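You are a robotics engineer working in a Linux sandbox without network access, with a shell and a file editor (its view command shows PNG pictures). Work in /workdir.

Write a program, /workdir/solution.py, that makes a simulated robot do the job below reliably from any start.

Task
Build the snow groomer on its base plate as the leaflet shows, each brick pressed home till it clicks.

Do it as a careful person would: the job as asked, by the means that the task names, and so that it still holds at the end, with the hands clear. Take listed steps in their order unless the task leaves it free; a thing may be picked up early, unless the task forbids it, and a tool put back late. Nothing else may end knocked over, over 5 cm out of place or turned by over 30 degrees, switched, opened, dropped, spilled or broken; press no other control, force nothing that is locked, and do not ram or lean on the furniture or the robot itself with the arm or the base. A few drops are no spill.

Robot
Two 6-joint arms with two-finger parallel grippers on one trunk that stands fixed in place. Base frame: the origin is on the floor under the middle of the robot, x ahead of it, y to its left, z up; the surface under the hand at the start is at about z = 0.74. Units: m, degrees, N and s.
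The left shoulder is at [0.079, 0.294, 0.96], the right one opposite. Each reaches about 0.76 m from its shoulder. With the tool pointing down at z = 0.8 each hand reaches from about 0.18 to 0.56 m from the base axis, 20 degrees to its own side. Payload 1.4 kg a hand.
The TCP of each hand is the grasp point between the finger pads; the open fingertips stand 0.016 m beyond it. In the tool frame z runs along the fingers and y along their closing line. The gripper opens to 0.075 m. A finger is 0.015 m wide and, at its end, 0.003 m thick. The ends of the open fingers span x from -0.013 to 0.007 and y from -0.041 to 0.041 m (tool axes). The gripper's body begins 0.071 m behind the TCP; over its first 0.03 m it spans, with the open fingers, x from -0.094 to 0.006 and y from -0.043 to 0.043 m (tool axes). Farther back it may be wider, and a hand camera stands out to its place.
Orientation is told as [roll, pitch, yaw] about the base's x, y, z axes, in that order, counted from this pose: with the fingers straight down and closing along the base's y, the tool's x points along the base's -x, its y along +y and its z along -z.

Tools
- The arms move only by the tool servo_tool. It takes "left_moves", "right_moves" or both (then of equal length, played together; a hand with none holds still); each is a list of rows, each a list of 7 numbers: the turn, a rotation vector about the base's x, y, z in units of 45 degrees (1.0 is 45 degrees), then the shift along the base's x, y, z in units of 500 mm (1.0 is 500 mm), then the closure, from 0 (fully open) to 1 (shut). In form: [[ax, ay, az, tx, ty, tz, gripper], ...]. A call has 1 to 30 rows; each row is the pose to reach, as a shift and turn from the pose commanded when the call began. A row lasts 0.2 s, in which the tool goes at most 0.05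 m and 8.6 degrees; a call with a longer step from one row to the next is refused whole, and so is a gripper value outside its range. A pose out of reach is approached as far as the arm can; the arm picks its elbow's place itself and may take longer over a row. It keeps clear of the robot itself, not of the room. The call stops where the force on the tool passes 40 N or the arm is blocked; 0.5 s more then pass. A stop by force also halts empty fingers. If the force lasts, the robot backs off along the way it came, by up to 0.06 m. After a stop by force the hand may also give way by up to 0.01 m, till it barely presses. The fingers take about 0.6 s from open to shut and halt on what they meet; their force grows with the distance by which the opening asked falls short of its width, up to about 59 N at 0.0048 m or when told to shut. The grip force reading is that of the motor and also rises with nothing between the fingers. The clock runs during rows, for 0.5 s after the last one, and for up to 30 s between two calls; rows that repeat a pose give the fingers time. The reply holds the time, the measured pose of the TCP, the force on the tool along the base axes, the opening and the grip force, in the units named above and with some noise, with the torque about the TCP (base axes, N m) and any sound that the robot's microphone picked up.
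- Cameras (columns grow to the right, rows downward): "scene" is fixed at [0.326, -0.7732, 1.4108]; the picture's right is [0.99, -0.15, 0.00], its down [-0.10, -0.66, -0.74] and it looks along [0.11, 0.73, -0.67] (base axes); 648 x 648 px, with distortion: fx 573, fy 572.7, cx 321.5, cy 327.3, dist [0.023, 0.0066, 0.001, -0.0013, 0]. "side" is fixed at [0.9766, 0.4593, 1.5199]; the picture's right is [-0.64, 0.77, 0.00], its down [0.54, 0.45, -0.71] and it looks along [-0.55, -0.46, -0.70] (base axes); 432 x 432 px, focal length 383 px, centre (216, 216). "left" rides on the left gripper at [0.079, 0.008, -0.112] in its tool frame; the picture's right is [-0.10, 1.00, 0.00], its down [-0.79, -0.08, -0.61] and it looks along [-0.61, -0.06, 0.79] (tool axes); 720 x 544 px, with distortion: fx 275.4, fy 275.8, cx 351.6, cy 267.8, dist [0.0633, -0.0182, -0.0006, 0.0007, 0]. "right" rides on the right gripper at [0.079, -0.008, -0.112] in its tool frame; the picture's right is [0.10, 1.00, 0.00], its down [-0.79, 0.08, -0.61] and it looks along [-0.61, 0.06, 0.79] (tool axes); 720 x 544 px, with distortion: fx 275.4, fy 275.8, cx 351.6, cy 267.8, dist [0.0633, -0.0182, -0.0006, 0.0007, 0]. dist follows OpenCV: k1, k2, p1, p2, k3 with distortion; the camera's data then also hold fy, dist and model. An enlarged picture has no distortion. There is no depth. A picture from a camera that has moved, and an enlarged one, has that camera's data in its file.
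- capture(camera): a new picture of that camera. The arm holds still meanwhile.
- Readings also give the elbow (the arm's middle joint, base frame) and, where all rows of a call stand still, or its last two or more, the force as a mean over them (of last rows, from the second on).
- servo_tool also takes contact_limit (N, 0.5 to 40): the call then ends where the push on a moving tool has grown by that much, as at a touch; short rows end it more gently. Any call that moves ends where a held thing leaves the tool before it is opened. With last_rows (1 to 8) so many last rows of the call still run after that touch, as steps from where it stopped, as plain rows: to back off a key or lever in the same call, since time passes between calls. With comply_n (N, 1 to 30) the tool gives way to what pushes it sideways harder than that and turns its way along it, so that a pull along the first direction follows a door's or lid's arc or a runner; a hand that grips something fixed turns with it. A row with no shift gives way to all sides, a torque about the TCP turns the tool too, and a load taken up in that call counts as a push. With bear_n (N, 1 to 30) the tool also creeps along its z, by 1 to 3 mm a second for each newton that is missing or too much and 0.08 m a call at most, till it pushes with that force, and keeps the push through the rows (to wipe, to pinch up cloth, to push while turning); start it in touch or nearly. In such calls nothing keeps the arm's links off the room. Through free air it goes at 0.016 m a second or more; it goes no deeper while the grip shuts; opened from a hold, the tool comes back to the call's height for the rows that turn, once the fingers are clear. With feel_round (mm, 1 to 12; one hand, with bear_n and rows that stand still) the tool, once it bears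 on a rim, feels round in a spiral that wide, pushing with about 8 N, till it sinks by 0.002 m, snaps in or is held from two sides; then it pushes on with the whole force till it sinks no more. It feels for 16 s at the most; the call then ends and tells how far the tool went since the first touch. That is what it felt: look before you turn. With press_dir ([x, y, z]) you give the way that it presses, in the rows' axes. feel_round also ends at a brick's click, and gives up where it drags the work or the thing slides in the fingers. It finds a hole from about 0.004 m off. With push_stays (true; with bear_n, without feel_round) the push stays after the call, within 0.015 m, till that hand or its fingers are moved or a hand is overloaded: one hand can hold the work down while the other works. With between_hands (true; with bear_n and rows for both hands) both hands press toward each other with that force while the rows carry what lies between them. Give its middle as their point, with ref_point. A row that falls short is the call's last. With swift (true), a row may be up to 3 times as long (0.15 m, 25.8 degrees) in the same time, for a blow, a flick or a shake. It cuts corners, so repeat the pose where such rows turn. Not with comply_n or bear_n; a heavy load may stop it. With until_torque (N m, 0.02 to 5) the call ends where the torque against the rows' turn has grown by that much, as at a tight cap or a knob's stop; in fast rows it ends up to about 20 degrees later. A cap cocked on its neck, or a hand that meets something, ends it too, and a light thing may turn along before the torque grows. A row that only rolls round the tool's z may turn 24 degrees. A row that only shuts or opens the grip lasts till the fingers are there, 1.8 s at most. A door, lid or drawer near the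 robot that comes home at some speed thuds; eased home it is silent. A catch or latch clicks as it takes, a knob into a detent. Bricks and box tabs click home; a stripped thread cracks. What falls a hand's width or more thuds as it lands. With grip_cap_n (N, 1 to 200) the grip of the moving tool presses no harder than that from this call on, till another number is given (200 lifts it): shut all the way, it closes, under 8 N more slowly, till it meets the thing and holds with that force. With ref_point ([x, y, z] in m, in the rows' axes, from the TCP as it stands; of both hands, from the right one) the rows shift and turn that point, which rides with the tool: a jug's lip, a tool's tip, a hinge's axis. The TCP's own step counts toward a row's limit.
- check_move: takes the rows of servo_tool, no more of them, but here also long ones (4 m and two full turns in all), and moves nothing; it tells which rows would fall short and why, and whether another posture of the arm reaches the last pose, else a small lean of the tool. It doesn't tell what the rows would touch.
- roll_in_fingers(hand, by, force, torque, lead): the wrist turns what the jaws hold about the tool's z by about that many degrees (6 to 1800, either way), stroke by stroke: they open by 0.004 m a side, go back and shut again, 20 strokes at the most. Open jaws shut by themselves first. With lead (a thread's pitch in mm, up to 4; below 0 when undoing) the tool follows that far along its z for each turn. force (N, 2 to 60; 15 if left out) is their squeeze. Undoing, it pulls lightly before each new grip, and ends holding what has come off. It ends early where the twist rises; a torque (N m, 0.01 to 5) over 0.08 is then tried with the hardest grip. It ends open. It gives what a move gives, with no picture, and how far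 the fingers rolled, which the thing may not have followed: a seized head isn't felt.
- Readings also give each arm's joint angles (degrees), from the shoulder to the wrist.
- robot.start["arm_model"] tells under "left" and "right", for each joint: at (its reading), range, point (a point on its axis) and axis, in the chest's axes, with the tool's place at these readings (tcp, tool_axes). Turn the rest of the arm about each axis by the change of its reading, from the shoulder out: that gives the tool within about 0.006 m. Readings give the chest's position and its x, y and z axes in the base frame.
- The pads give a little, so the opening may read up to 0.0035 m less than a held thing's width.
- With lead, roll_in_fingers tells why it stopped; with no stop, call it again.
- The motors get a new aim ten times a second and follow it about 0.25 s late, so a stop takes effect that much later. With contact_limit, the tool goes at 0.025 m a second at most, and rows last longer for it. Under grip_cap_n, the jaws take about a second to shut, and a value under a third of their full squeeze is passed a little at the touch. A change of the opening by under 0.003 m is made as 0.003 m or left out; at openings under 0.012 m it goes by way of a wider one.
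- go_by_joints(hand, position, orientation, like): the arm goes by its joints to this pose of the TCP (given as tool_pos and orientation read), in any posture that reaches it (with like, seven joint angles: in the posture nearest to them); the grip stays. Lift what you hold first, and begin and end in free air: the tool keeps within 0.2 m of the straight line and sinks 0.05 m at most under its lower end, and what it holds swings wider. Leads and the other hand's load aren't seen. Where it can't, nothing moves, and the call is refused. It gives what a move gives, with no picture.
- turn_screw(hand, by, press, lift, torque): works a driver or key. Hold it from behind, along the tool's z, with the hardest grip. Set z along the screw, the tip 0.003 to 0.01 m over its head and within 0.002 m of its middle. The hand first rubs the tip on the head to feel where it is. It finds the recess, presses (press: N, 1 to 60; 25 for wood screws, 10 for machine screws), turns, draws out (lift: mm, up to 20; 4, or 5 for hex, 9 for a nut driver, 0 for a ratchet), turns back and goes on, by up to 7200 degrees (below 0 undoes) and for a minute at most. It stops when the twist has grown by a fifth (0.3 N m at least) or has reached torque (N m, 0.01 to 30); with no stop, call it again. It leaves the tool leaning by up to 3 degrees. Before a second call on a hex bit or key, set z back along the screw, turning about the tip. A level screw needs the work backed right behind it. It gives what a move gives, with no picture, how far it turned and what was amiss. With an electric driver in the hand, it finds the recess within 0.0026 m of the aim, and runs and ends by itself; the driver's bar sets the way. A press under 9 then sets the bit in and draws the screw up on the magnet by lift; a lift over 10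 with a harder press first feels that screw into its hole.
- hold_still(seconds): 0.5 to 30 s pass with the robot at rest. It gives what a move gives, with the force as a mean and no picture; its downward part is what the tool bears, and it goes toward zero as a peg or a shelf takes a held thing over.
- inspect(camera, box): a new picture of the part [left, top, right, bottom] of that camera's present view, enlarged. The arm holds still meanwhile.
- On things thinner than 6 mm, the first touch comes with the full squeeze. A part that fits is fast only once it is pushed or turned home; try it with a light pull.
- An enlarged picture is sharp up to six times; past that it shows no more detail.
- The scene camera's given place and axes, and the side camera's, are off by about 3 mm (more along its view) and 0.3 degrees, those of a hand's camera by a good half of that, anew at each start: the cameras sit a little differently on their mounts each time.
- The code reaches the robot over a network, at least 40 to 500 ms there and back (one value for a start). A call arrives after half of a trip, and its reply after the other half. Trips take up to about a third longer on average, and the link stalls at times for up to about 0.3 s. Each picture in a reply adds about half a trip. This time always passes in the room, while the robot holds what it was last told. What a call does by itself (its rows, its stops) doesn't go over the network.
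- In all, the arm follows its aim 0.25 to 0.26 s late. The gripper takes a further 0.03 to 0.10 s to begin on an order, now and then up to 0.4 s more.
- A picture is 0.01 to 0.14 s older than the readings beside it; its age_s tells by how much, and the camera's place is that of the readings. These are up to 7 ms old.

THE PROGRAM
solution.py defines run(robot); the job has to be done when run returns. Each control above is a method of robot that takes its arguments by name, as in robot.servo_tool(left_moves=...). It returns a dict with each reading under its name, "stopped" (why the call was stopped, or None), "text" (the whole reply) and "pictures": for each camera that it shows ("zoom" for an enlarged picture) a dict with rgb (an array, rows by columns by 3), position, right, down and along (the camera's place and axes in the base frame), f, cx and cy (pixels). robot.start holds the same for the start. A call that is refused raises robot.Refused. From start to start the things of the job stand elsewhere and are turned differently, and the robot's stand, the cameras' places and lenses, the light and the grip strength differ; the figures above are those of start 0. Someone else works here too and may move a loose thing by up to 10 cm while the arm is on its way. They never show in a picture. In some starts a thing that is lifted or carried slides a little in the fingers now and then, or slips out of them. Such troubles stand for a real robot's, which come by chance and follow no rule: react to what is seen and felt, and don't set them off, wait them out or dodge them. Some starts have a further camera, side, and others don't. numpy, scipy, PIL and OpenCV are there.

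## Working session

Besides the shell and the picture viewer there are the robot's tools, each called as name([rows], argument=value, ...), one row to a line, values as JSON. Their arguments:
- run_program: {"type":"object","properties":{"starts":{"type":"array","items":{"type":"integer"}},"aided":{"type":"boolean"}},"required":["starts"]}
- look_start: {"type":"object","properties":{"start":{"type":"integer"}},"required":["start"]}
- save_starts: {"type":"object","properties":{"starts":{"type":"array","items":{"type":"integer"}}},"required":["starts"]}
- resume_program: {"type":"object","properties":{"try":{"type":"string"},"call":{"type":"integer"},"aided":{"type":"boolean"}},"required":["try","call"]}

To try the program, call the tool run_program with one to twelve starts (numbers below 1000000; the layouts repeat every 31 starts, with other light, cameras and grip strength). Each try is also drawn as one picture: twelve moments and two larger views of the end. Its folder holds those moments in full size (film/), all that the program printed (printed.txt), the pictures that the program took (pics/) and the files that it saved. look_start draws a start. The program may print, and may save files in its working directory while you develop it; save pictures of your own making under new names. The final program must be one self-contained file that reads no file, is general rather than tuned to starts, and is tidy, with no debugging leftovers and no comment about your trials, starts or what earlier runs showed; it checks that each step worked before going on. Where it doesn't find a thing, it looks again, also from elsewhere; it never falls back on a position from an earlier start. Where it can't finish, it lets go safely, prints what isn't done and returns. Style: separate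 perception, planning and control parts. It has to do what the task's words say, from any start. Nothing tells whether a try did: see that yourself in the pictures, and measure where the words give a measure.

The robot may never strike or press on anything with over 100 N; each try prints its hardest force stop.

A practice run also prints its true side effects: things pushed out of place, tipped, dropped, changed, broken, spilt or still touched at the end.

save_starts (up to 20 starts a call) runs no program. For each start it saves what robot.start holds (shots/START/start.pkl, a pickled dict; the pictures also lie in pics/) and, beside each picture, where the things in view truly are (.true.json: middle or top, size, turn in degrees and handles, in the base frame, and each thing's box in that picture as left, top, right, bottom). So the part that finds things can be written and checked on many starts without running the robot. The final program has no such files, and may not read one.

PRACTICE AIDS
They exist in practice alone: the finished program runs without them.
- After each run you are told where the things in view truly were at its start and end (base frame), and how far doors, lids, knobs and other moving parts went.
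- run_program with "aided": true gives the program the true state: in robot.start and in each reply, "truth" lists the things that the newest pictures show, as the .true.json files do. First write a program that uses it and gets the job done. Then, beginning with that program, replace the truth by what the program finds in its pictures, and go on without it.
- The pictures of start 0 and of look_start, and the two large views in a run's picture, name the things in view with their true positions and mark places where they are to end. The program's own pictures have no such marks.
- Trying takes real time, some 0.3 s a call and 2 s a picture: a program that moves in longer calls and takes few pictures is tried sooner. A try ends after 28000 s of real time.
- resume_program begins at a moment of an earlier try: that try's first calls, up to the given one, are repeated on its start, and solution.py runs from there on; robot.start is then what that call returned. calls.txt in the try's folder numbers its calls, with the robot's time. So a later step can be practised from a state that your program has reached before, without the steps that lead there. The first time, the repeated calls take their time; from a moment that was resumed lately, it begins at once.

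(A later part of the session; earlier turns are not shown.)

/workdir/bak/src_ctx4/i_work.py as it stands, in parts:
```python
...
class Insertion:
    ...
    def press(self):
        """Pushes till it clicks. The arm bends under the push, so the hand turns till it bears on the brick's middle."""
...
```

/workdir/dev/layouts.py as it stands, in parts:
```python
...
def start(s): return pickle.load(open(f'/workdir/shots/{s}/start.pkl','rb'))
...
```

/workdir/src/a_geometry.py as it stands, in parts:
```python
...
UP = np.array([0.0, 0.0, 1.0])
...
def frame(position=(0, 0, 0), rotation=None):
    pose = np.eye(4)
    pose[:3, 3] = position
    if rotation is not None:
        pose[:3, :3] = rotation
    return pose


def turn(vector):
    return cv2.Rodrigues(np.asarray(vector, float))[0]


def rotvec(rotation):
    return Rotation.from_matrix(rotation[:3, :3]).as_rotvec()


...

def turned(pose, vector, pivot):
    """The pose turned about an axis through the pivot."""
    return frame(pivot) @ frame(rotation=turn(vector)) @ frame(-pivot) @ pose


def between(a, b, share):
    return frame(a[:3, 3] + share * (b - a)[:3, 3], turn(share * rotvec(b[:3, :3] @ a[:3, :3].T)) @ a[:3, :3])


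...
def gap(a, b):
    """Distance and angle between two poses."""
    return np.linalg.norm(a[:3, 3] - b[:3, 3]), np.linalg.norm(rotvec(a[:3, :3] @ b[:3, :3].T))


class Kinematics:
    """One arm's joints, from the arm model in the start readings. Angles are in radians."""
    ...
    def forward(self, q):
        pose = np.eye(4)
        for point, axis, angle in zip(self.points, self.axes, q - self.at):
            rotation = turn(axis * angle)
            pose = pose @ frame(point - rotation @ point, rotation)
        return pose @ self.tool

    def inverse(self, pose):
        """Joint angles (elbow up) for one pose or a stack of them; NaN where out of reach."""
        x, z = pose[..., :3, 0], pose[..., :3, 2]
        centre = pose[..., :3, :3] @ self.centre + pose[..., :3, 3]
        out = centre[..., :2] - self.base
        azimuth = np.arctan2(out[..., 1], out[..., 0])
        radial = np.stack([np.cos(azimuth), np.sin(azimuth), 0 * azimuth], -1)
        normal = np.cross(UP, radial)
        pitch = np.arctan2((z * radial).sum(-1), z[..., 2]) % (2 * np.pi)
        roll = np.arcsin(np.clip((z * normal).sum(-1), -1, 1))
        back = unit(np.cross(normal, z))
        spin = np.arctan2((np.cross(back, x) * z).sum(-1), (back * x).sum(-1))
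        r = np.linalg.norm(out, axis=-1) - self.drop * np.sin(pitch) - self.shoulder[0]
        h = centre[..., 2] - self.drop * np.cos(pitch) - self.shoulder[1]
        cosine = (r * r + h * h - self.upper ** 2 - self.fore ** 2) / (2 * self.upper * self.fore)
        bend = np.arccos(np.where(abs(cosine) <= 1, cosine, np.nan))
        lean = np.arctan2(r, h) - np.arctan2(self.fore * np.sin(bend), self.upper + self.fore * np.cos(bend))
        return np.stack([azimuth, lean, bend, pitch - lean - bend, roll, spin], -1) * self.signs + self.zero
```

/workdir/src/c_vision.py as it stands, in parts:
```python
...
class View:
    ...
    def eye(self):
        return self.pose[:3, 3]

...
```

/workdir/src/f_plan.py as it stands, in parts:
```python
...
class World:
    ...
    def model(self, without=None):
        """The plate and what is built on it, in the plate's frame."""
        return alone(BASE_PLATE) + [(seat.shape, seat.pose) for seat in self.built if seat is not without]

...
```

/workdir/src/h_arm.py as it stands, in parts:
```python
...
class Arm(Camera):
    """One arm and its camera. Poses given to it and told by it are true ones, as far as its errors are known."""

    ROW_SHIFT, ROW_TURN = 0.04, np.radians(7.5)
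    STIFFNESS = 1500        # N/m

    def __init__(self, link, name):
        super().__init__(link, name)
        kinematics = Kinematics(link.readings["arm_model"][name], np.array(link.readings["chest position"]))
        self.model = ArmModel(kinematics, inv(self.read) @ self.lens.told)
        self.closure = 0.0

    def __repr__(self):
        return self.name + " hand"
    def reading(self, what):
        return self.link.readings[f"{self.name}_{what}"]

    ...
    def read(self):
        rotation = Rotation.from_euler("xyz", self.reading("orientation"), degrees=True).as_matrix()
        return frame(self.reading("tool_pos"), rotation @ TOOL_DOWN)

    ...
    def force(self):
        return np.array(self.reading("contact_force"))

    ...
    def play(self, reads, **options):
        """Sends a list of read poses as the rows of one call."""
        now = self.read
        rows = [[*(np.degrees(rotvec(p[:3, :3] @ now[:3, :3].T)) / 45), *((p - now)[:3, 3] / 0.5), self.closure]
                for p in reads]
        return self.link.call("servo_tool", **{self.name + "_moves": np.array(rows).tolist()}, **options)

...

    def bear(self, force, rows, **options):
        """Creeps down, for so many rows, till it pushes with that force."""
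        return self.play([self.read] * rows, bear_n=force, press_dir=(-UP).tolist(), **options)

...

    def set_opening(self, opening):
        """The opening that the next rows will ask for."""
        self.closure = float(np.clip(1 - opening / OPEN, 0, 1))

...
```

```bash
cd /workdir; cat src/j_job.py dev/trace.py exp/comp.py dev/show.sh
```

```text
# ======================================================================================
# The job
# ======================================================================================

class Job:
    PATIENCE = 10       # mishaps before it gives up

    def __init__(self, robot):
        link = Link(robot)
        self.world = World()
        self.hands = [Hand(link, name, self.world) for name in ("right", "left")]
        self.fixed = [Camera(link, name) for name in ("scene", "side") if name in robot.start["pictures"]]
        self.planner = Planner([hand.model for hand in self.hands], self.world)
        self.active = self.hands[0]

    def use(self, hand):
        """Gives the table to one hand, or to none."""
        for other in self.hands:
            if other is not hand:
                other.park()
        self.active = hand or self.active
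        return hand

    def calibrate(self):
        """Each hand looks at the plate from several postures, which tells where it truly is for given readings."""
        world, sightings = self.world, []

        def sight(hand, pose, wides):
            hand.go(pose, 0.06)
            wides.append(hand.look())
            found = find_plate(hand, wides[-1], world)
            if found:
                plate, view = found
                sightings.append(Sighting(hand.model, view.q, view.read, inv(view.pose) @ plate))
                world.plate = calibrate(sightings)
                world.table = world.plate[2, 3]
            return found

        views = [camera.lens for camera in self.fixed]
        for hand in self.hands:
            self.use(hand)
            wides, inward = [], -np.sign(hand.model.base[1])
            if not any(sight(hand, stance(hand.model, inward * azimuth, radius, 0.3, 25), wides)
                       for azimuth, radius in ((0, 0.22), (20, 0.3), (35, 0.36), (-15, 0.36))):
                raise Mishap(f"the {hand} finds no base plate")
            for pose in calibration_poses(hand.model, world.plate, 5):
                sight(hand, pose, wides)
            hand.model.tips = find_fingertips(wides, hand.model.mount, hand.opening)
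            world.plate = calibrate(sightings)
            hand.model.leeway = np.array([0.03, 0.03, 0.01, 0.02, 0.02, 0.2])
            self.look_round(hand, stance(hand.model, 0, 0.22, 0.32, 22), own_side=True)
            views += map(hand.placed, wides)
        if scatter(sightings, world.plate) > 0.005:
            raise Mishap("the sightings of the base plate don't agree")
        return views

    def compare_shades(self, views):
        """Glare and shadows mislead in any one view, so black, grey and white are told apart over many."""
        for view in views:
            for brick, shade in shades_in(view, self.world.lookalikes(), self.world.table).items():
                brick.shades.append(shade)
        self.world.name_by_shade()

    def look_round(self, camera, pose=None, own_side=False):
        """Brings the world up to date with what one camera sees."""
        world = self.world
        self.use(None if pose is None else camera)
        if pose is not None:
            camera.go(pose, 0.04)
        wide = camera.look()
        colours = Colours(wide, world.table)
        world.mat.add(wide, colours, world.table)
        if world.plate_lost:
            found = find_plate(camera, wide, world)
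            if not found:
                return
            world.plate, world.plate_lost, self.planner.site = world.level(found[0]), False, None
        world.loose[:] = [brick for brick in world.loose if not is_gone(wide, colours, brick.shape, brick.pose)]
        finds = find_bricks(camera, wide, colours, world, lambda spot: not own_side or spot[1] * camera.model.base[1] > -0.005)
        world.add(finds)

    def take_stock(self):
        """Looks from one place after another till the plate and all bricks that are still needed are found."""
        hands = sorted(self.hands, key=lambda hand: hand is not self.active)
        places = [(hand, stance(hand.model, 0, 0.22, 0.32, 22)) for hand in hands] + [(camera, None) for camera in self.fixed]
        places += [(hand, stance(hand.model, -np.sign(hand.model.base[1]) * azimuth, radius, height, tilt))
                   for radius, height, tilt in ((0.38, 0.24, 35), (0.24, 0.18, 5), (0.48, 0.16, 40))
                   for hand in hands for azimuth in (25, -5, -30)]
        for camera, pose in places:
            self.look_round(camera, pose)
            if not self.world.plate_lost and not self.world.missing():
                return

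    def seek_dropped(self):
        """Looks for a brick that got away near where it last was."""
        world, hand = self.world, self.active
        brick = world.dropped.pop()
        hand.set_opening(OPEN)
        hand.rise(0.03)
        view = hand.look(apply(brick.pose, box_points((-0.07, -0.07, -0.04), (0.07, 0.07, 0))), 200)
        find = find_stray(view, brick.shape, brick.pose, world)
        if find:
            world.place(brick, find.pose)
            world.loose.append(brick)

    def hand_for(self, hold):
        return self.use(next(hand for hand in self.hands if hand.model is hold.arm))

    def carry_out(self, step):
        hand = self.hand_for(step.hold)
        if step.brick is None:
            hand.drag(step.hold.grasp, step.goal)
            return
        hand.pick(step.brick, step.hold.grasp)
        if step.seat:
            Insertion(hand, step.seat, step.goal).run()
        else:
            self.put(hand, step.goal)

    def put(self, hand, goal):
        try:
            hand.put(goal)
        except Mishap:
            if hand.load:
                self.planner.bad_spots = np.r_[self.planner.bad_spots, [goal[:3, 3]]]
            raise

    def set_aside(self, hand):
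        load = hand.load
        grasp = replace(load.grasp, pose=inv(load.held), approach=inv(load.held))
        load.brick.pose = self.world.level(hand.pose @ load.held)
        step = self.planner.set_aside(load.brick, Hold(0, hand.model, grasp))
        if not step:
            raise Mishap(f"there is no room for the {load.brick.shape}")
        self.put(self.use(hand), step.goal)

    @property
    def unclicked(self):
        return len(self.world.built) - self.active.link.bricks_home

    def press_home(self, thorough):
        """Presses on the newest brick or, if thorough, on one after another, till every built brick has clicked."""
        seats = self.world.built[::-1] if thorough else self.world.built[-1:]
        for hard, seat in itertools.product((False, True), seats):
            for hold in self.planner.tamps(seat)[:3 if hard else 1] if self.unclicked > 0 else ():
                if self.unclicked > 0:
                    self.hand_for(hold).tamp(hold.grasp, hard)
                if self.unclicked > 0 and self.world.on_top(seat):
                    self.active.check_seat(seat, 0.0025)

    def recover(self, doubt):
        """Frees the hands and makes sure of where things are."""
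        world = self.world
        if world.plate_lost:
            self.take_stock()
        for hand in self.hands:
            if hand.load:
                self.set_aside(hand)
        while world.dropped:
            self.seek_dropped()
        if doubt or any(seat.shape in world.missing() for seat in world.to_build()[:1]):
            self.take_stock()

    def build(self):
        world, doubt, mishaps, rounds = self.world, False, 0, 0
        for _ in range(120):
            step = None
            try:
                self.recover(doubt)
                doubt = False
                if self.unclicked > 0:
                    self.press_home(rounds < 2 or not world.to_build())
                    rounds += self.unclicked > 0
                if not world.to_build():
                    return
                step = self.planner.next_step()
                if step is None:
                    self.planner.site = None
                    raise Mishap("no way on is seen")
                self.carry_out(step)
            except Mishap as mishap:
                print(mishap)
                doubt, mishaps = True, mishaps + 1
                if step:
                    self.planner.shun(step)
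                if mishaps > self.PATIENCE:
                    return

    def prepare(self):
        for _ in range(3):
            try:
                views = self.calibrate()
                if self.world.missing():
                    self.take_stock()
                self.compare_shades(views)
                return True
            except Mishap as mishap:
                print(mishap)
        return False

    def finish(self):
        """Frees the hands, takes them away and tells what isn't done."""
        for hand in self.hands:
            try:
                if hand.load:
                    hand.lower(raised(hand.pose, self.world.table - (hand.pose @ hand.load.held)[2, 3]), 0)
                    hand.put_down()
                hand.park()
            except Mishap as mishap:
                print(mishap)
        for seat in self.world.to_build():
            print(f"not done: the {seat.shape} of step {seat.step}")
        if self.unclicked > 0:
            print(f"not done: {self.unclicked} of the bricks on the plate didn't click")

    def run(self):
        if self.prepare():
            self.build()
        self.finish()


def run(robot):
    Job(robot).run()


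# ---- dev-only tracing (appended to the solution in practice builds)
import pickle, time, traceback, resource
TRACE = open('trace.txt', 'w') if __name__ != 'offline' else None
LOG = []
def say(*a):
    print('[%d]' % (len(LOG) - 1), *a, file=TRACE, flush=True)
def fmt(T, n=1): return ' '.join('%.*f' % (n, x) for x in np.r_[T[:3, 3] * 1e3, np.degrees(rotvec(T))])
def tilt_name(g): return '%d/%d%s%s' % (round(np.degrees(np.arcsin(np.clip(-g.pose[2, 0], -1, 1)))), round(g.width * 1e3), 't' * g.touch, 'k' * (not np.allclose(g.pose, g.approach)))
def wrap_method(cls, name, before=None, after=None):
    old = getattr(cls, name) if cls else globals()[name]
    def new(*a, **k):
        if before: before(*a, **k)
        r = old(*a, **k)
        if after: after(r, *a, **k)
        return r
    if cls: setattr(cls, name, new)
    else: globals()[name] = new
def _strip(r): return {k: ({c: {x: y for x, y in p.items() if x != 'rgb'} for c, p in v.items()} if k == 'pictures' else v) for k, v in r.items()}
def _logged(r, self, name, **a):
    LOG.append((name, a, _strip(r)))
    if len(LOG) % 100 == 0: pickle.dump(LOG, open('log.pkl', 'wb'))
    extra = [x[:110] for x in r['text'].split('\n') if not x.startswith(('left_', 'right_', 'chest', 'time_s', 'right joints', 'left joints', 'taken', 'stops so far', 'stopped in')) and 'has an f, cx' not in x]
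    if extra or r['stopped']: say('      ~', {k: v for k, v in a.items() if 'moves' not in k and k != 'press_dir'}, (r['stopped'] or '').split('hand): ')[-1].split('; the comm')[0].replace('the force on the tool changed by as much as was asked', 'contact'), *extra)
wrap_method(Link, '__init__', after=lambda r, self, robot: LOG.append(('start', {}, _strip(robot.start))))
wrap_method(Link, 'call', after=_logged)
wrap_method(Job, 'carry_out', before=lambda self, s: say('STEP', 'drag' if s.brick is None else ('BUILD ' if s.seat else 'relay ') + s.brick.shape.name, [h.name for h in self.hands if h.model is s.hold.arm][0], tilt_name(s.hold.grasp), 'cost %.1f' % s.cost, 'from', np.round((s.brick.pose if s.brick else self.world.plate)[:2, 3], 3), 'to', np.round(s.goal[:2, 3], 3), 't=%.0f' % self.hands[0].link.readings['time_s']))
wrap_method(None, 'fit_near', after=lambda r, view, shape, pose, span, others: say('   near %.2f' % r[1], fmt(inv(pose) @ r[0])))
wrap_method(None, 'fit_held', after=lambda r, view, shape, held, sure: (gap(held, r[0])[0] > .0007 or gap(held, r[0])[1] > .015 or r[1] < .55) and say('   held %.2f' % r[1], fmt(inv(held) @ r[0])))
_sc = [0]
wrap_method(None, 'fit_model', after=lambda r, view, parts, poses, others=(), span=.006: (_sc.__setitem__(0, r[1]), (span > .004 or r[1] < .6) and say('   model %.2f' % r[1], fmt(inv(poses[0]) @ r[0]))))
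wrap_method(Insertion, 'measure', after=lambda r, self, span=0: say('   E', fmt(r), '| off %.2f' % (1e3 * self.offset(r)), 'sc %.2f %.2f' % (self.load.score, _sc[0]), 'F', *self.hand.force))
wrap_method(Arm, 'bear', after=lambda r, self, force, rows, **k: (force > 5 or k) and say('   bear', force, *('%s=%s' % (a[:4], b) for a, b in k.items()), 'F', *self.force, 'T', *self.reading('wrist_torque'), 'dt %.1f' % (r['time_s'] - [x[2]['time_s'] for x in LOG[:-1] if 'time_s' in x[2]][-1])))
wrap_method(Hand, 'take', after=lambda r, self, pose, grasp, locate: say('   shut %.1f' % (self.opening * 1e3), fmt(inv(grasp.pose) @ inv(r))))
wrap_method(Hand, 'tamp', before=lambda self, poke, hard: say('TAMP', self.name, (poke.pose[:3, 3] * 1e3).round(), tilt_name(poke), 'hard' * hard), after=lambda r, self, poke, hard: say('   short', len(self.world.built) - self.link.bricks_home))
wrap_method(None, 'misplacement', after=lambda r, shape, error, axes=3: axes == 3 and say('   seat %.1f' % (r * 1e3)))
wrap_method(None, 'scatter', after=lambda r, *a: say('   scatter %.1f' % (r * 1e3)))
wrap_method(None, 'find_stray', after=lambda r, view, shape, last, world: say('STRAY', shape, r and ('%.2f' % r.score, fmt(inv(last) @ r.pose))))
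wrap_method(Job, 'finish', after=lambda r, self: say('FINISH built', len(self.world.built), 'home', self.active.link.bricks_home, 't=%.0f' % self.active.link.readings['time_s'], 'plate', fmt(self.world.plate)))
wrap_method(Insertion, 'run', after=lambda r, self: say('   DONE short', len(self.world.built) - self.hand.link.bricks_home, 'q', np.degrees(self.hand.q).round()))
wrap_method(World, 'add', after=lambda r, self, finds: say('   found', ', '.join('%s %.2f/%.1f' % (f.shape.name.replace(' brick', ''), f.score, f.shade) for f in finds), '| missing', len(self.missing())))
wrap_method(Job, 'calibrate', after=lambda r, self: [say('CAL', h.name, np.degrees(h.model.values[:9]).round(1).tolist(), (h.model.values[9:] * 1e3).round(1).tolist(), 'tips', h.model.tips is not None, 'table %.4f' % self.world.table) for h in self.hands])
wrap_method(Job, 'compare_shades', after=lambda r, self, views: [say('SHADE', b.shape.colour, b.pose[:2, 3].round(2), '%.2f' % np.median(b.shades), *np.sort(b.shades).round(1)) for b in self.world.lookalikes()])
wrap_method(Mishap, '__init__', before=lambda self, *a: say('MISHAP', *a))
_run = run
def run(robot):
    t = time.process_time()
    try:
        _run(robot)
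    except Exception:
        say(traceback.format_exc()); raise
    finally:
        say('END cpu %.0f' % (time.process_time() - t), 'MB', resource.getrusage(0).ru_maxrss // 1000)
        pickle.dump(LOG, open('log.pkl', 'wb'))

def jac(K,q):
    T=K.forward(q);J=np.zeros((6,6))
    for i in range(6):
        d=np.zeros(6);d[i]=1e-5;U=K.forward(q+d);J[:,i]=np.r_[(U-T)[:3,3],rotvec(U[:3,:3]@T[:3,:3].T)]/1e-5
    return J
def _run(robot):
    job=Job(robot);W=job.world;h=job.hands[0];job.use(h);S=[]
    def sight(pose):
        h.go(pose,.06);f=find_plate(h,h.look(),W)
        if f:
            S.append(Sighting(h.model,f[1].q,f[1].read,inv(f[1].pose)@f[0]));W.plate=calibrate(S);W.table=W.plate[2,3]
    sight(stance(h.model,0,.22,.3,25))
    for p in calibration_poses(h.model,W.plate,3): sight(p)
    th=robot.start['truth'];th=th['things'] if isinstance(th,dict) else th
    P=np.array([t['centre'][:2] for t in th if 'base' not in t['name']])
    spots=job.planner.spots(.01);loc=abs(apply(inv(W.plate),spots)[:,:2])-BASE_PLATE.half
    d=np.linalg.norm(loc.clip(0),axis=1);r=np.linalg.norm(spots[:,:2]-h.model.base,axis=1)
    room=np.linalg.norm(spots[:,None,:2]-P,axis=2).min(1)
    ok=(d>.022)&(d<.035)&(r>.38)&(r<.47)&(spots[:,0]>.4)
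    spot=spots[ok][room[ok].argmax()];say('spot',spot,room[ok].max())
    az=np.arctan2(*(spot[:2]-h.model.base)[::-1]);K=h.model.kinematics;OUT=[]
    C=1/np.array([300,300,200,12,12,12.])
    h.set_opening(0)
    for spin,tilt in ((0,0),(75,0),(-75,0),(0,25),(50,15),(-50,-10)):
        T=frame(spot)@frame(rotation=turn(UP*(az+np.radians(spin))))@finger_pose(tilt,0,.002)
        if h.model.margin(T)<5: say('skip',spin,tilt);continue
        h.go(raised(T,.012),.03)
        for _ in range(12):
            h.play([raised(h.read,-.002)])
            if h.force[2]>3: break
        plate=W.plate;rec=[];lead=np.zeros(6);q0=K.inverse(h.read);J=jac(K,q0)
        tip=h.read[:3,:3]@(inv(T)@frame(spot))[:3,3];e=np.array([np.cos(az),np.sin(az),0]);t=np.cross(UP,e)
        def snap(label):
            nonlocal plate
            v=h.look(apply(plate,BASE_PLATE.corners),300);plate,sc=fit_model(v,W.model(),[plate],[],.006)
            rec.append(dict(label=label,lead=lead.copy(),read=h.read,F=h.force,M=np.array(h.reading('wrist_torque')),true=inv(plate)@v.tool,sc=sc,plate=plate))
            m=W.plate@rec[-1]['true'];m0=W.plate@rec[0]['true'];B=np.array([e,t,UP])
            say(spin,tilt,label,'F',(B@h.force).round(1),'true',(B@(m-m0)[:3,3]*1e3).round(1),np.degrees(B@rotvec(m@inv(m0))).round(1),'%.2f'%sc)
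        snap('0')
        for label,F in (('15',-15*UP),('30',-30*UP),('30e',-30*UP+4*e),('30t',-30*UP+4*t),('30',-30*UP),('15',-15*UP),('0',0*UP)):
            new=C*(J.T@np.r_[F,np.cross(tip,F)]);a=K.forward(q0+lead);now=h.read;rows=[]
            for s in (.25,.5,.75,1,1,1):
                b=K.forward(q0+lead+s*(new-lead));rows.append(frame(now[:3,3]+(b-a)[:3,3],b[:3,:3]@a[:3,:3].T@now[:3,:3]))
            rep=h.play(rows);lead=new
            if rep['stopped']: say('STOP');break
            snap(label)
        OUT.append(dict(spin=spin,tilt=tilt,q0=q0,J=J,tip=tip,rec=rec,plate=W.plate,qs=[K.inverse(x['read']) for x in rec]))
        pickle.dump(OUT,open('comp.pkl','wb'))
        h.rise(.03);h.rise(.01)
    h.park()
#!/bin/bash
# usage: show.sh RUN_START [from [to]]  -- compact trace
f=$(ls -d /workdir/runs/$1*)/trace.txt
awk -F'[][]' -v a=${2:-0} -v b=${3:-99999} '$2+0>=a && $2+0<=b' $f | grep -v "${SKIP:-held 0.[6-9]\|model 0.[6-9]\|near 0.[6-9]}" | sed "s/  */ /g; s/~ {.bear_n[^}]*}/~/; s/it sank and bears again, or is held from two sides/SANK/; s/ T -\?[0-9][^d]*dt/ dt/; s/the \(left\|right\) tool went since the first touch/went/; s/ | off/ off/; s/ sc / s /" | cut -c1-${W:-130}
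```

```bash
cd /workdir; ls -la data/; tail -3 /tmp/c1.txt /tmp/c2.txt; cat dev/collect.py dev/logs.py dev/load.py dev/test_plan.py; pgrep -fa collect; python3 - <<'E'
import pickle,collections
L=pickle.load(open('runs/019_start62/log.pkl','rb'))
c=collections.Counter(r.get('stopped') for n,a,r in L if r.get('stopped'))
for k,v in c.most_common(6): print(v,k)
E
```

```text
total 8
drwxr-xr-x  2 agent agent 4096 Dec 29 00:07 .
drwxr-xr-x 13 agent agent 4096 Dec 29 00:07 ..
# replays a run with its own solution.py and stores the arguments of the plate fits
import sys,pickle,os
run=sys.argv[1];src=open('/workdir/runs/%s/solution.py'%run).read().split('# ---- dev-only tracing')[0]
exec(src);exec(open('/workdir/dev/logs.py').read())
R=Replay(run,int(sys.argv[2]) if len(sys.argv)>2 else None);OUT=[];_f=fit_model
def fit_model(view,parts,guesses,others=(),span=.006):
    r=_f(view,parts,guesses,others,span)
    OUT.append(dict(run=run,i=R.i,pose=view.pose,blockers=view.blockers,parts=[(s.name,p) for s,p in parts],guesses=list(guesses),others=[(s.name,p) for s,p in others],span=span,fit=r[0],score=r[1],who=sys._getframe(2).f_code.co_name))
    return r
try: Job(R).run()
except (R.End,AssertionError) as e: print(run,'ended',R.i,e)
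pickle.dump(OUT,open('/workdir/data/fits_%s.pkl'%run,'wb'));print(run,len(OUT))
# offline helpers (exec after load.py)
import os,json,glob
def load_log(run): 
    run=glob.glob('/workdir/runs/%s*'%run)[0] if not os.path.isdir(run) else run
    L=pickle.load(open(run+'/log.pkl','rb'));load_log.run=run
    return L
def with_pics(L,i):
    r=dict(L[i][2]);r['pictures']={c:dict(p,rgb=cv2.imread(pic_path(L,i,c))[:,:,::-1].copy()) for c,p in r.get('pictures',{}).items()}
    return r
def pic_path(L,i,c='zoom'):
    if i==0: return '%s/pics/000_%s.png'%(load_log.run,c)
    files=sorted((f for f in glob.glob(load_log.run+'/pics/*.png') if '/000_' not in f),key=lambda f:int(os.path.basename(f).split('_')[0]))
    return files[sum(bool(x[2].get('pictures')) for x in L[1:i])]
def read_pose(r,n): return frame(r[n+'_tool_pos'],Rotation.from_euler('xyz',r[n+'_orientation'],degrees=True).as_matrix()@TOOL_DOWN)
class Replay:
    class Refused(Exception): pass
    class End(BaseException): pass
    def __init__(s,run,stop=None):
        s.L=load_log(run);s.i=0;s.start=with_pics(s.L,0);s.stop=stop or len(s.L)-1
    def __getattr__(s,name):
        def f(**k):
            if s.i>=s.stop: raise s.End()
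            s.i+=1
            assert s.L[s.i][0]==name,(s.i,s.L[s.i][0],name)
            return with_pics(s.L,s.i)
        return f
import glob as _g
for _f in sorted(_g.glob('/workdir/src/*.py'))+['/workdir/dev/tools.py']:
    exec(compile(open(_f).read(),_f,'exec'))
np.set_printoptions(suppress=True,linewidth=200)
exec(open('/workdir/dev/load.py').read())
import sys,time;sys.path.insert(0,'/workdir/dev');import layouts
def setup(s,seed=0):
    d=layouts.start(s);rng=np.random.default_rng(seed+s);arms=[]
    for n in('left','right'):
        m=ArmModel(Kinematics(d['arm_model'][n],np.array(d['chest position'])),np.eye(4));m.values=rng.normal(size=15)*ArmModel.SPREAD*.8;m.name=n;arms.append(m)
    w=World()
    for k,p in map(true_pose,layouts.truth(s)):
        if k is BASE_PLATE:w.plate=p
        else:w.loose.append(Brick(k,p))
    for c in d['pictures']:
        if c in('scene','side'):
            v=View(d['pictures'][c]);w.mat.add(v,Colours(v,.74),.74)
    return arms,w
def tilt(g): return round(np.degrees(np.arcsin(np.clip(-g.pose[2,0],-1,1))))
def draw(w,site=None,k=500):
    im=cv2.cvtColor((np.minimum(w.mat.inset*4000,120)+60*w.mat.seen).astype(np.uint8),cv2.COLOR_GRAY2BGR);im=cv2.resize(im,None,fx=k*Mat.CELL,fy=k*Mat.CELL)
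    for s,p in w.things()+([(BASE_PLATE,site)] if site is not None else []):
        P=((apply(p,s.corners)[:,:2]-WORK_AREA[0])*k)[:,::-1].astype(np.int32);cv2.polylines(im,[cv2.convexHull(P)],True,(0,0,255) if p is site else (0,255,255))
    return im[::-1,::-1]
if __name__=='__main__':
  ims=[]
  for s in map(int,sys.argv[1:]):
    arms,w=setup(s);P=Planner(arms,w);out=[];t=time.time();p0=w.plate
    for i in range(70):
        if not w.to_build():break
        st=P.next_step()
        if i==0: ims.append(draw(w,P.site,330));t1=time.time()-t
        if st is None: out.append('STUCK %s'%w.to_build()[0].shape);break
        g=st.hold.grasp;tag='%s%d%s%s'%(st.hold.arm.name[0],tilt(g),'s'*bool(g.width==STUD_PAIR),'k'*(not np.allclose(g.pose,g.approach)))
        if st.brick is None: w.plate=st.goal;out.append('DRAG'+tag)
        elif st.seat: w.loose.remove(st.brick);w.built.append(st.seat);out.append('['+tag.upper()+']')
        else: st.brick.pose=st.goal;out.append(tag)
    print(s,'t %.0f/%.0f'%(t1,time.time()-t),'n',len(out),'site r %.2f moved %.2f %.0f'%(P.distance(w.plate[:3,3]),gap(p0,w.plate)[0],np.degrees(wrap(gap(p0,w.plate)[1],np.pi))),' '.join(out),flush=True)
  while len(ims)%3:ims.append(ims[0]*0)
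  cv2.imwrite('view/a.png',np.vstack([np.hstack(ims[i:i+3]) for i in range(0,len(ims),3)]))
2 stopped in row 5 (left hand): it sank and bears again, or is held from two sides; the commanded pose is now the measured one
1 stopped in row 5 (right hand): it sank and bears again, or is held from two sides; the commanded pose is now the measured onetail: option used in invalid context -- 3
```

```bash
cd /workdir; cat /tmp/c1.txt /tmp/c2.txt | tail -5; grep -h END runs/019_*/trace.txt; export OMP_NUM_THREADS=1 OPENBLAS_NUM_THREADS=1; (setsid nohup bash -c 'for s in 62 63 64; do python3 dev/collect.py 019_start$s; done' > /tmp/c1.txt 2>&1 &); (setsid nohup bash -c 'for s in 65 67 69; do python3 dev/collect.py 019_start$s; done' > /tmp/c2.txt 2>&1 &); sleep 20; cat /tmp/c1.txt /tmp/c2.txt; pgrep -fa collect; python3 - <<'E'
import pickle,collections,glob,re
c=collections.Counter()
for f in glob.glob('runs/019_*/log.pkl'):
    L=pickle.load(open(f,'rb'))
    for n,a,r in L:
        if a.get('feel_round'): c[re.sub(r'row \d+ \(\w+ hand\)','',r.get('stopped') or 'None')+' | '+str(r.get('heard'))]+=1
for k,v in c.most_common(12): print(v,k)
E
```

```text
    R=Replay(run,int(sys.argv[2]) if len(sys.argv)>2 else None);OUT=[];_f=fit_model
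  File "<string>", line 19, in __init__
  File "<string>", line 4, in load_log
  File "<frozen genericpath>", line 51, in isdir
TypeError: stat: path should be string, bytes, os.PathLike or integer, not function
[667] END cpu 241 MB 471
[950] END cpu 329 MB 455
[274] END cpu 125 MB 481
[638] END cpu 247 MB 486
[1024] END cpu 298 MB 489
[1363] END cpu 612 MB 470
[1584] END cpu 705 MB 456
[1226] END cpu 254 MB 497
bash: line 166: setsid: command not found
bash: line 166: setsid: command not found
47 None | None
14 stopped in : it sank and bears again, or is held from two sides; the commanded pose is now the measured one | click
1 None | pop
1 stopped in : it sank and bears again, or is held from two sides; the commanded pose is now the measured one | pop, click, click
```

```bash
cd /workdir; sed -i 's/^run=sys.argv\[1\]/RUN=sys.argv[1]/; s/%run)/%RUN)/g; s/Replay(run,/Replay(RUN,/; s/dict(run=run/dict(run=RUN/; s/print(run,/print(RUN,/g; s/%run,/%RUN,/' dev/collect.py; export OMP_NUM_THREADS=1 OPENBLAS_NUM_THREADS=1; nohup bash -c 'for s in 62 63 64; do python3 dev/collect.py 019_start$s; done' > /tmp/c1.txt 2>&1 & 
cd /workdir; nohup bash -c 'for s in 65 67 69; do python3 dev/collect.py 019_start$s; done' > /tmp/c2.txt 2>&1 &
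cd /workdir; sleep 15; cat /tmp/c1.txt /tmp/c2.txt;  python3 - <<'E'
import pickle,collections,glob,re
for f in sorted(glob.glob('runs/019_*/log.pkl'))[:5]:
    L=pickle.load(open(f,'rb'))
    for i,(n,a,r) in enumerate(L):
        if a.get('feel_round'):
            h='left' if 'left_moves' in a else 'right'
            t0=[x[2]['time_s'] for x in L[:i] if 'time_s' in x[2]][-1]
            w=[x for x in r['text'].split('\n') if 'went' in x]
            print(f[14:16],i,a['feel_round'],'dt %.1f'%(r['time_s']-t0),'S' if r['stopped'] else '-',r.get('heard',''),r[h+'_contact_force'],r[h+'_wrist_torque'],w[0].split('touch')[-1][:90] if w else '')
E
```

```text
62 124 6 dt 15.8 S click [-4.4, 5.0, 3.1] [-0.14, -0.03, 0.02] : [-0.0006, 0.0007, -0.0041]
62 188 8 dt 17.0 -  [1.4, -1.0, 11.7] [0.68, 0.38, -0.03] : [-0.0073, 0.0084, -0.0006]
62 261 8 dt 16.9 -  [-5.9, 0.8, 9.3] [-0.08, -0.11, -0.03] : [-0.0014, 0.0058, 0.0001]
62 325 8 dt 11.2 S click [2.8, 3.0, 4.7] [-0.02, 0.02, 0.01] : [-0.0012, 0.0005, -0.0042]
62 354 8 dt 16.8 -  [1.2, -2.5, 10.1] [0.03, 0.0, -0.01] : [-0.0001, 0.0051, -0.0014]
62 471 6 dt 16.8 -  [-2.7, 2.3, 10.8] [-0.34, -0.27, -0.05] : [0.0045, 0.0022, -0.0035]
62 536 4 dt 17.2 S pop, click, click [5.3, -5.2, 6.5] [0.19, 0.44, -0.01] : [-0.003, 0.0005, -0.0038]
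62 563 6 dt 16.9 -  [-4.4, -4.7, 9.7] [0.11, 0.01, 0.07] : [0.0033, 0.0019, -0.0022]
63 109 6 dt 17.0 -  [4.5, -2.7, 10.8] [0.25, 0.22, -0.01] : [-0.0029, -0.001, 0.0011]
63 126 4 dt 17.1 -  [2.4, 0.5, 12.0] [-0.03, -0.08, 0.02] : [-0.0004, -0.0009, 0.0]
63 368 6 dt 7.2 S click [-1.5, -1.2, 1.7] [0.11, -0.06, 0.05] : [-0.0007, -0.001, -0.0038]
63 454 6 dt 4.8 S click [-4.1, -4.5, 1.4] [-0.02, 0.0, -0.01] : [-0.0002, 0.0002, -0.004]
63 577 4 dt 17.0 -  [3.2, 1.4, 9.9] [0.05, 0.04, 0.0] : [-0.0002, -0.0001, 0.0]
63 596 4 dt 17.0 -  [1.8, 1.3, 9.1] [0.14, -0.01, 0.04] : [-0.0003, 0.0001, 0.0001]
63 654 4 dt 15.4 S click [4.7, -2.6, 5.5] [0.06, 0.01, -0.02] : [0.0001, 0.0028, -0.004]
63 724 8 dt 17.1 -  [4.9, -2.0, 10.1] [0.17, 0.1, -0.05] : [-0.0018, -0.0025, -0.0034]
63 781 8 dt 17.0 -  [4.6, -4.9, 11.0] [0.29, 0.09, 0.02] : [-0.0003, 0.0001, 0.0003]
63 796 4 dt 16.9 -  [6.4, -0.8, 11.0] [-0.01, 0.18, 0.06] : [-0.0009, -0.0048, -0.0027]
63 844 6 dt 16.9 -  [2.1, 4.5, 7.9] [-0.15, -0.03, -0.04] : [0.007, -0.0006, 0.0007]
64 115 4 dt 16.8 -  [-5.1, 1.0, 9.1] [0.1, 0.16, 0.08] : [-0.0015, 0.0007, -0.0007]
64 132 4 dt 17.0 -  [-2.3, 0.7, 3.0] [-0.06, 0.15, 0.04] : [0.0, 0.0058, 0.0002]
64 149 4 dt 16.8 -  [0.8, -0.3, 7.0] [0.11, 0.4, 0.02] : [-0.0001, 0.0018, -0.0001]
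64 168 6 dt 16.8 -  [1.1, -2.7, 8.8] [0.05, 0.09, 0.02] : [-0.0031, 0.0046, 0.0003]
64 187 6 dt 17.2 -  [-4.3, 0.6, 11.0] [0.07, 0.23, -0.04] : [0.0011, 0.0011, -0.0009]
64 206 4 dt 16.9 -  [-0.5, 0.6, 8.5] [-0.03, -0.38, 0.15] : [-0.0031, 0.005, -0.0004]
65 119 4 dt 17.1 -  [2.2, -0.6, 11.0] [-0.29, 0.23, 0.04] : [0.0002, 0.0002, -0.0001]
65 189 8 dt 15.8 S click [3.2, 0.6, 6.3] [-0.09, -0.04, 0.01] : [0.0019, 0.0011, -0.0041]
65 219 8 dt 17.8 -  [-0.2, 2.3, 22.9] [0.1, 0.06, -0.04] : [-0.0016, 0.0019, -0.0034]
65 276 4 dt 17.0 -  [-0.8, -0.4, 10.3] [0.15, 0.02, 0.0] : [-0.001, 0.0005, 0.0004]
65 295 6 dt 16.9 -  [-7.6, -1.0, 9.5] [-0.09, -0.21, -0.04] : [0.002, 0.0013, 0.0002]
65 310 8 dt 17.0 -  [-4.5, -1.4, 8.5] [0.22, 0.03, 0.03] : [0.0011, 0.0, -0.0008]
65 372 8 dt 7.2 S click [-5.3, -2.1, 1.9] [-0.01, 0.01, -0.02] : [-0.0024, -0.0011, -0.004]
65 454 6 dt 16.9 -  [4.2, -3.8, 7.2] [0.05, 0.13, -0.03] : [-0.0008, 0.0007, -0.0022]
65 546 6 dt 17.0 -  [2.5, 1.9, 9.1] [-0.07, 0.1, -0.01] : [0.0016, -0.0019, -0.0033]
65 583 4 dt 17.2 -  [1.7, -2.1, 11.3] [0.07, -0.05, 0.02] : [-0.0031, 0.0, -0.0038]
66 124 8 dt 9.1 S click [-5.8, -1.6, 1.9] [0.09, -0.12, 0.01] : [-0.002, 0.0007, -0.0041]
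66 151 8 dt 17.0 -  [-6.2, -2.8, 9.4] [-0.07, -0.12, -0.06] : [-0.0002, 0.0029, 0.0007]
66 170 8 dt 17.0 -  [-3.3, -2.7, 8.9] [-0.02, 0.14, 0.03] : [-0.0001, 0.001, 0.0002]
66 189 6 dt 17.0 -  [1.4, 1.9, 11.4] [-0.08, 0.27, 0.01] : [-0.0003, 0.0019, 0.0002]
66 206 4 dt 16.9 -  [2.1, 4.9, 10.4] [-0.11, 0.14, 0.0] : [-0.0028, 0.0005, -0.0043]
66 247 4 dt 17.0 -  [1.6, 1.0, 8.0] [-0.02, -0.01, 0.0] : [0.0, 0.0003, 0.0]
66 297 8 dt 17.0 -  [-3.6, -3.3, 10.9] [0.02, -0.17, -0.02] : [-0.0004, 0.004, -0.0034]
66 389 4 dt 17.0 -  [-2.9, -1.4, 9.6] [-0.07, 0.12, -0.04] : [-0.0003, -0.0002, 0.0002]
```

```bash
cd /workdir; python3 - <<'E'
import pickle,collections,glob,re
import numpy as np
n=0
for f in sorted(glob.glob('runs/01[2-9]_*/log.pkl')):
    try: L=pickle.load(open(f,'rb'))
    except Exception as e: continue
    for i,(nm,a,r) in enumerate(L):
        s=r.get('stopped') or ''
        if s and 'sank' not in s and 'changed by as much' not in s:
            h='left' if 'left_moves' in a else 'right'
            p=[x[2] for x in L[:i] if h+'_tool_pos' in x[2]][-1]
            n+=1
            if n%2==0 and n<44: print(f[5:16],i,len(a[h+'_moves']),(1e3*(np.array(r[h+'_tool_pos'])-p[h+'_tool_pos'])).round(1),p[h+'_contact_force'][2],r[h+'_contact_force'][2],r[h+'_opening'],r.get('heard',''),s[11:150].replace('; the commanded pose is now the measured one',' RESET'))
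print(n)
E
cat /tmp/c1.txt /tmp/c2.txt
```

```text
012_start22 52 1 [11.6  3.8 -3.9] 0.6 -4.7 0.0  row 1 (right hand): the force on the tool passed its limit at 40 N (the readings are from after the stop); the commanded pose is now the me
012_start26 43 14 [ 1.8 -0.5  3.3] 29.1 14.8 0.0241  row 14 (right hand): the force on the tool passed its limit at 40 N (the readings are from after the stop); the commanded pose is now the m
016_start34 119 15 [2.9 0.6 3.9] 30.6 15.2 0.0626  row 11 (right hand): the force on the tool passed its limit at 42 N (the readings are from after the stop); the commanded pose is now the m
016_start53 368 15 [3.2 1.7 6.8] 28.9 15.1 0.0307  row 12 (right hand): the force on the tool passed its limit at 40 N (the readings are from after the stop); the commanded pose is now the m
019_start63 286 15 [ 2.3 -0.8  6.1] 29.0 13.6 0.0  row 11 (left hand): the force on the tool passed its limit at 42 N (the readings are from after the stop); the commanded pose is now the me
019_start63 308 15 [1.9 0.4 6.5] 28.8 13.8 0.0004  row 12 (left hand): the force on the tool passed its limit at 43 N (the readings are from after the stop); the commanded pose is now the me
019_start63 332 15 [-0.1  2.6  4.6] 28.4 13.0 0.0  row 15 (left hand): the force on the tool passed its limit at 41 N (the readings are from after the stop); the commanded pose is now the me
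019_start63 417 15 [ 2.5 -0.8  6.3] 30.5 14.6 0.0  row 9 (left hand): the force on the tool passed its limit at 42 N (the readings are from after the stop); the commanded pose is now the mea
019_start64 183 14 [ 22.1 -27.6  37.6] -2.2 3.6 0.0628  row 7 (left hand): the force on the tool passed its limit at 42 N (the readings are from after the stop); the commanded pose is now the mea
019_start67 1361 1 [-10.1  -3.4   2.8] 28.5 8.5 0.0006  row 1 (right hand): the force on the tool passed its limit at 47 N (the readings are from after the stop); the commanded pose is now the me
20
```

```bash
cd /workdir; python3 - <<'E'
import re
def sub(f,a,b,n=1):
    s=open(f).read();assert s.count(a)>=1,(f,a);assert n!=1 or s.count(a)==1,(f,a,s.count(a));open(f,'w').write(s.replace(a,b))
sub('src/a_geometry.py','''def turned(pose, vector, pivot):
    """The pose turned about an axis through the pivot."""
    return frame(pivot) @ frame(rotation=turn(vector)) @ frame(-pivot) @ pose


''','''def displacement(a, b):
    """The shift and the turn, in the base's axes, that take the first pose to the second."""
    return np.r_[(b - a)[:3, 3], rotvec(b[:3, :3] @ a[:3, :3].T)]


def displaced(pose, by):
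    return frame(pose[:3, 3] + by[:3], turn(by[3:]) @ pose[:3, :3])


''')
sub('src/a_geometry.py','''    return frame(a[:3, 3] + share * (b - a)[:3, 3], turn(share * rotvec(b[:3, :3] @ a[:3, :3].T)) @ a[:3, :3])
''','''    return displaced(a, share * displacement(a, b))
''')
sub('src/a_geometry.py','''    return np.linalg.norm(a[:3, 3] - b[:3, 3]), np.linalg.norm(rotvec(a[:3, :3] @ b[:3, :3].T))
''','''    return np.linalg.norm(displacement(a, b).reshape(2, 3), axis=1)
''')
sub('src/a_geometry.py','''    def inverse(self, pose):
''','''    def torques(self, q, wrench):
        """The joint torques with which the tool exerts this force and this torque about the TCP."""
        pose = self.forward(q)
        return np.array([displacement(pose, self.forward(q + step)) for step in 1e-5 * np.eye(6)]) @ wrench / 1e-5

    def inverse(self, pose):
''')
E
cat /tmp/c1.txt /tmp/c2.txt; cat dev/tools.py | head -40; python3 - <<'E'
import pickle,numpy as np
d=pickle.load(open('/workdir/shots/0/start.pkl','rb'))
print(d['arm_model']['left']['range'], d['arm_model']['left']['at'])
exec(open('/workdir/dev/load.py').read())
K=Kinematics(d['arm_model']['left'],np.array(d['chest position']));print(np.degrees(K.zero),K.upper,K.fore,K.drop,K.centre,K.shoulder)
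E
```

```text
# dev-only helpers, appended to experiments
import pickle
NAMES={'light blue base plate':BASE_PLATE,'yellow two-by-four sloped brick':YELLOW_SLOPE,'grey two-by-four brick':GREY_2X4,'black two-by-two sloped brick':BLACK_SLOPE,'black two-by-four brick':BLACK_2X4,'red two-by-six brick':RED_2X6,'yellow one-by-two brick':YELLOW_1X2,'white two-by-four brick':WHITE_2X4,'red two-by-four sloped brick':RED_SLOPE,'red two-by-four building plate':RED_PLATE,'orange round brick':ORANGE_ROUND,'grey round brick':GREY_ROUND}
def true_pose(t):
    s=NAMES[t['name']]
    yaw=np.radians(t['yaw'])+(0 if s.form=='slope' or s is BASE_PLATE else np.pi/2)
    return s,upright(*t['centre'][:2],t['foot_top_z'][0],yaw)
def overlay(view,items,others=(),k=2,crop=None):
    im=cv2.resize(view.rgb[:,:,::-1],None,fx=k,fy=k,interpolation=cv2.INTER_CUBIC)
    im=(255*(im/255.)**.7).astype(np.uint8);allp=[]
    for i,(parts,pose) in enumerate(items):
        oth=list(others)+[(s,p2@p) for j,(pp,p2) in enumerate(items) if j!=i for s,p in pp]
        e=Edges(view,parts,pose,oth)
        u=(view.project(apply(pose,e.points))+.5)*k-.5;allp.append(u)
        for x in u: cv2.circle(im,tuple(np.round(x*8).astype(int)),6,[(0,255,0),(255,0,255),(0,255,255)][i%3],-1,cv2.LINE_AA,3)
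    if crop is not None and len(allp[-1]):
        c=allp[-1].mean(0).astype(int);im=cv2.getRectSubPix(im,crop,(float(c[0]),float(c[1])))
    return im
def fmt(T): return np.r_[T[:3,3]*1e3,np.degrees(rotvec(T))].round(2).tolist()
LOG=[]
_init=Link.__init__
def _start(self,robot):
    _init(self,robot);LOG.append(('start',{},dict(robot.start)))
Link.__init__=_start
_call=Link.call
def _logged(self,name,**a):
    r=_call(self,name,**a)
    extra=[x for x in r['text'].split('\n') if not x.startswith(('left_','right_','chest','time_s','right joints','left joints','taken','stops so far','stopped in')) and 'has an f, cx' not in x]
    if extra or r['stopped']: print('   [%d]'%len(LOG),(r['stopped'] or '').split('hand): ')[-1].split('; the comm')[0],*extra)
    LOG.append((name,a,{k:v for k,v in r.items()}))
    return r
Link.call=_logged
def save_log(): pickle.dump(LOG,open('log.pkl','wb'))
def tool_pose(p,yaw,pitch=0,roll=0): return frame(p,Rotation.from_euler('xyz',[roll,pitch,yaw],degrees=True).as_matrix()@TOOL_DOWN)
def truths(link):
    t=link.readings['truth'];t=t['things'] if isinstance(t,dict) else t
    return [true_pose(x) for x in t]
[[-148.0, 173.0], [-88.0, 118.0], [0.0, 0.0], [2.0, 175.0], [-88.0, 88.0], [2.0, 178.0], [-118.0, 118.0]] [16.33, 13.57, 0.0, 89.56, 76.6, 89.65, 16.07]
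[ -0.00729566   0.00251172  13.76339167 -13.77220743  90.00294059  -0.01028239] 0.26396622890059246 0.252283689524313 0.07398234303817804 [-0.04397192 -0.00000207 -0.16630391] [0.02 0.96]
```

```bash
cd /workdir; cat > dev/sub.py <<'E'
def sub(f,a,b,n=1):
    f='/workdir/'+f;s=open(f).read();assert s.count(a)==n,(f,a,s.count(a));open(f,'w').write(s.replace(a,b))
def cut(f,a,b,new):
    """replace from marker a up to (not including) marker b"""
    f='/workdir/'+f;s=open(f).read();assert s.count(a)==1,(f,a,s.count(a));i=s.index(a);j=s.index(b,i+1) if b else len(s);open(f,'w').write(s[:i]+new+s[j:])
E
python3 - <<'E'
exec(open('/workdir/dev/sub.py').read())
f='src/h_arm.py'
sub(f,'''    STIFFNESS = 1500        # N/m
''','''    STIFFNESS = np.array([300, 300, 200, 12, 12, 12])       # of the joints' motors, N m to a radian
''')
cut(f,'    def bear(self','    def set_opening','''    def press(self, force, point):
        """Pushes straight down through a point with about that force, while the hand rests on something.

        The motors are soft, so each joint is sent ahead by as much as its share of the load makes it give."""
        kinematics, q, push = self.model.kinematics, self.q, -force * UP
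        torque = -np.array(self.reading("wrist_torque"))
        exerted = np.r_[-max(self.force[2], 0) * UP, torque]
        wanted = np.r_[push, torque + 0.8 * (np.cross(point - self.pose[:3, 3], push) - torque)]
        old, new = (q + kinematics.torques(q, wrench) / self.STIFFNESS for wrench in (exerted, wanted))
        step = displacement(kinematics.forward(old), kinematics.forward(new))
        count = max(4, int(np.linalg.norm(step[3:]) / self.ROW_TURN) + 1)
        return self.play([displaced(self.read, step * min(k / count, 1)) for k in range(1, count + 3)])

''')
E
cat /tmp/c1.txt /tmp/c2.txt; ls data
```

```text
(no output)
```

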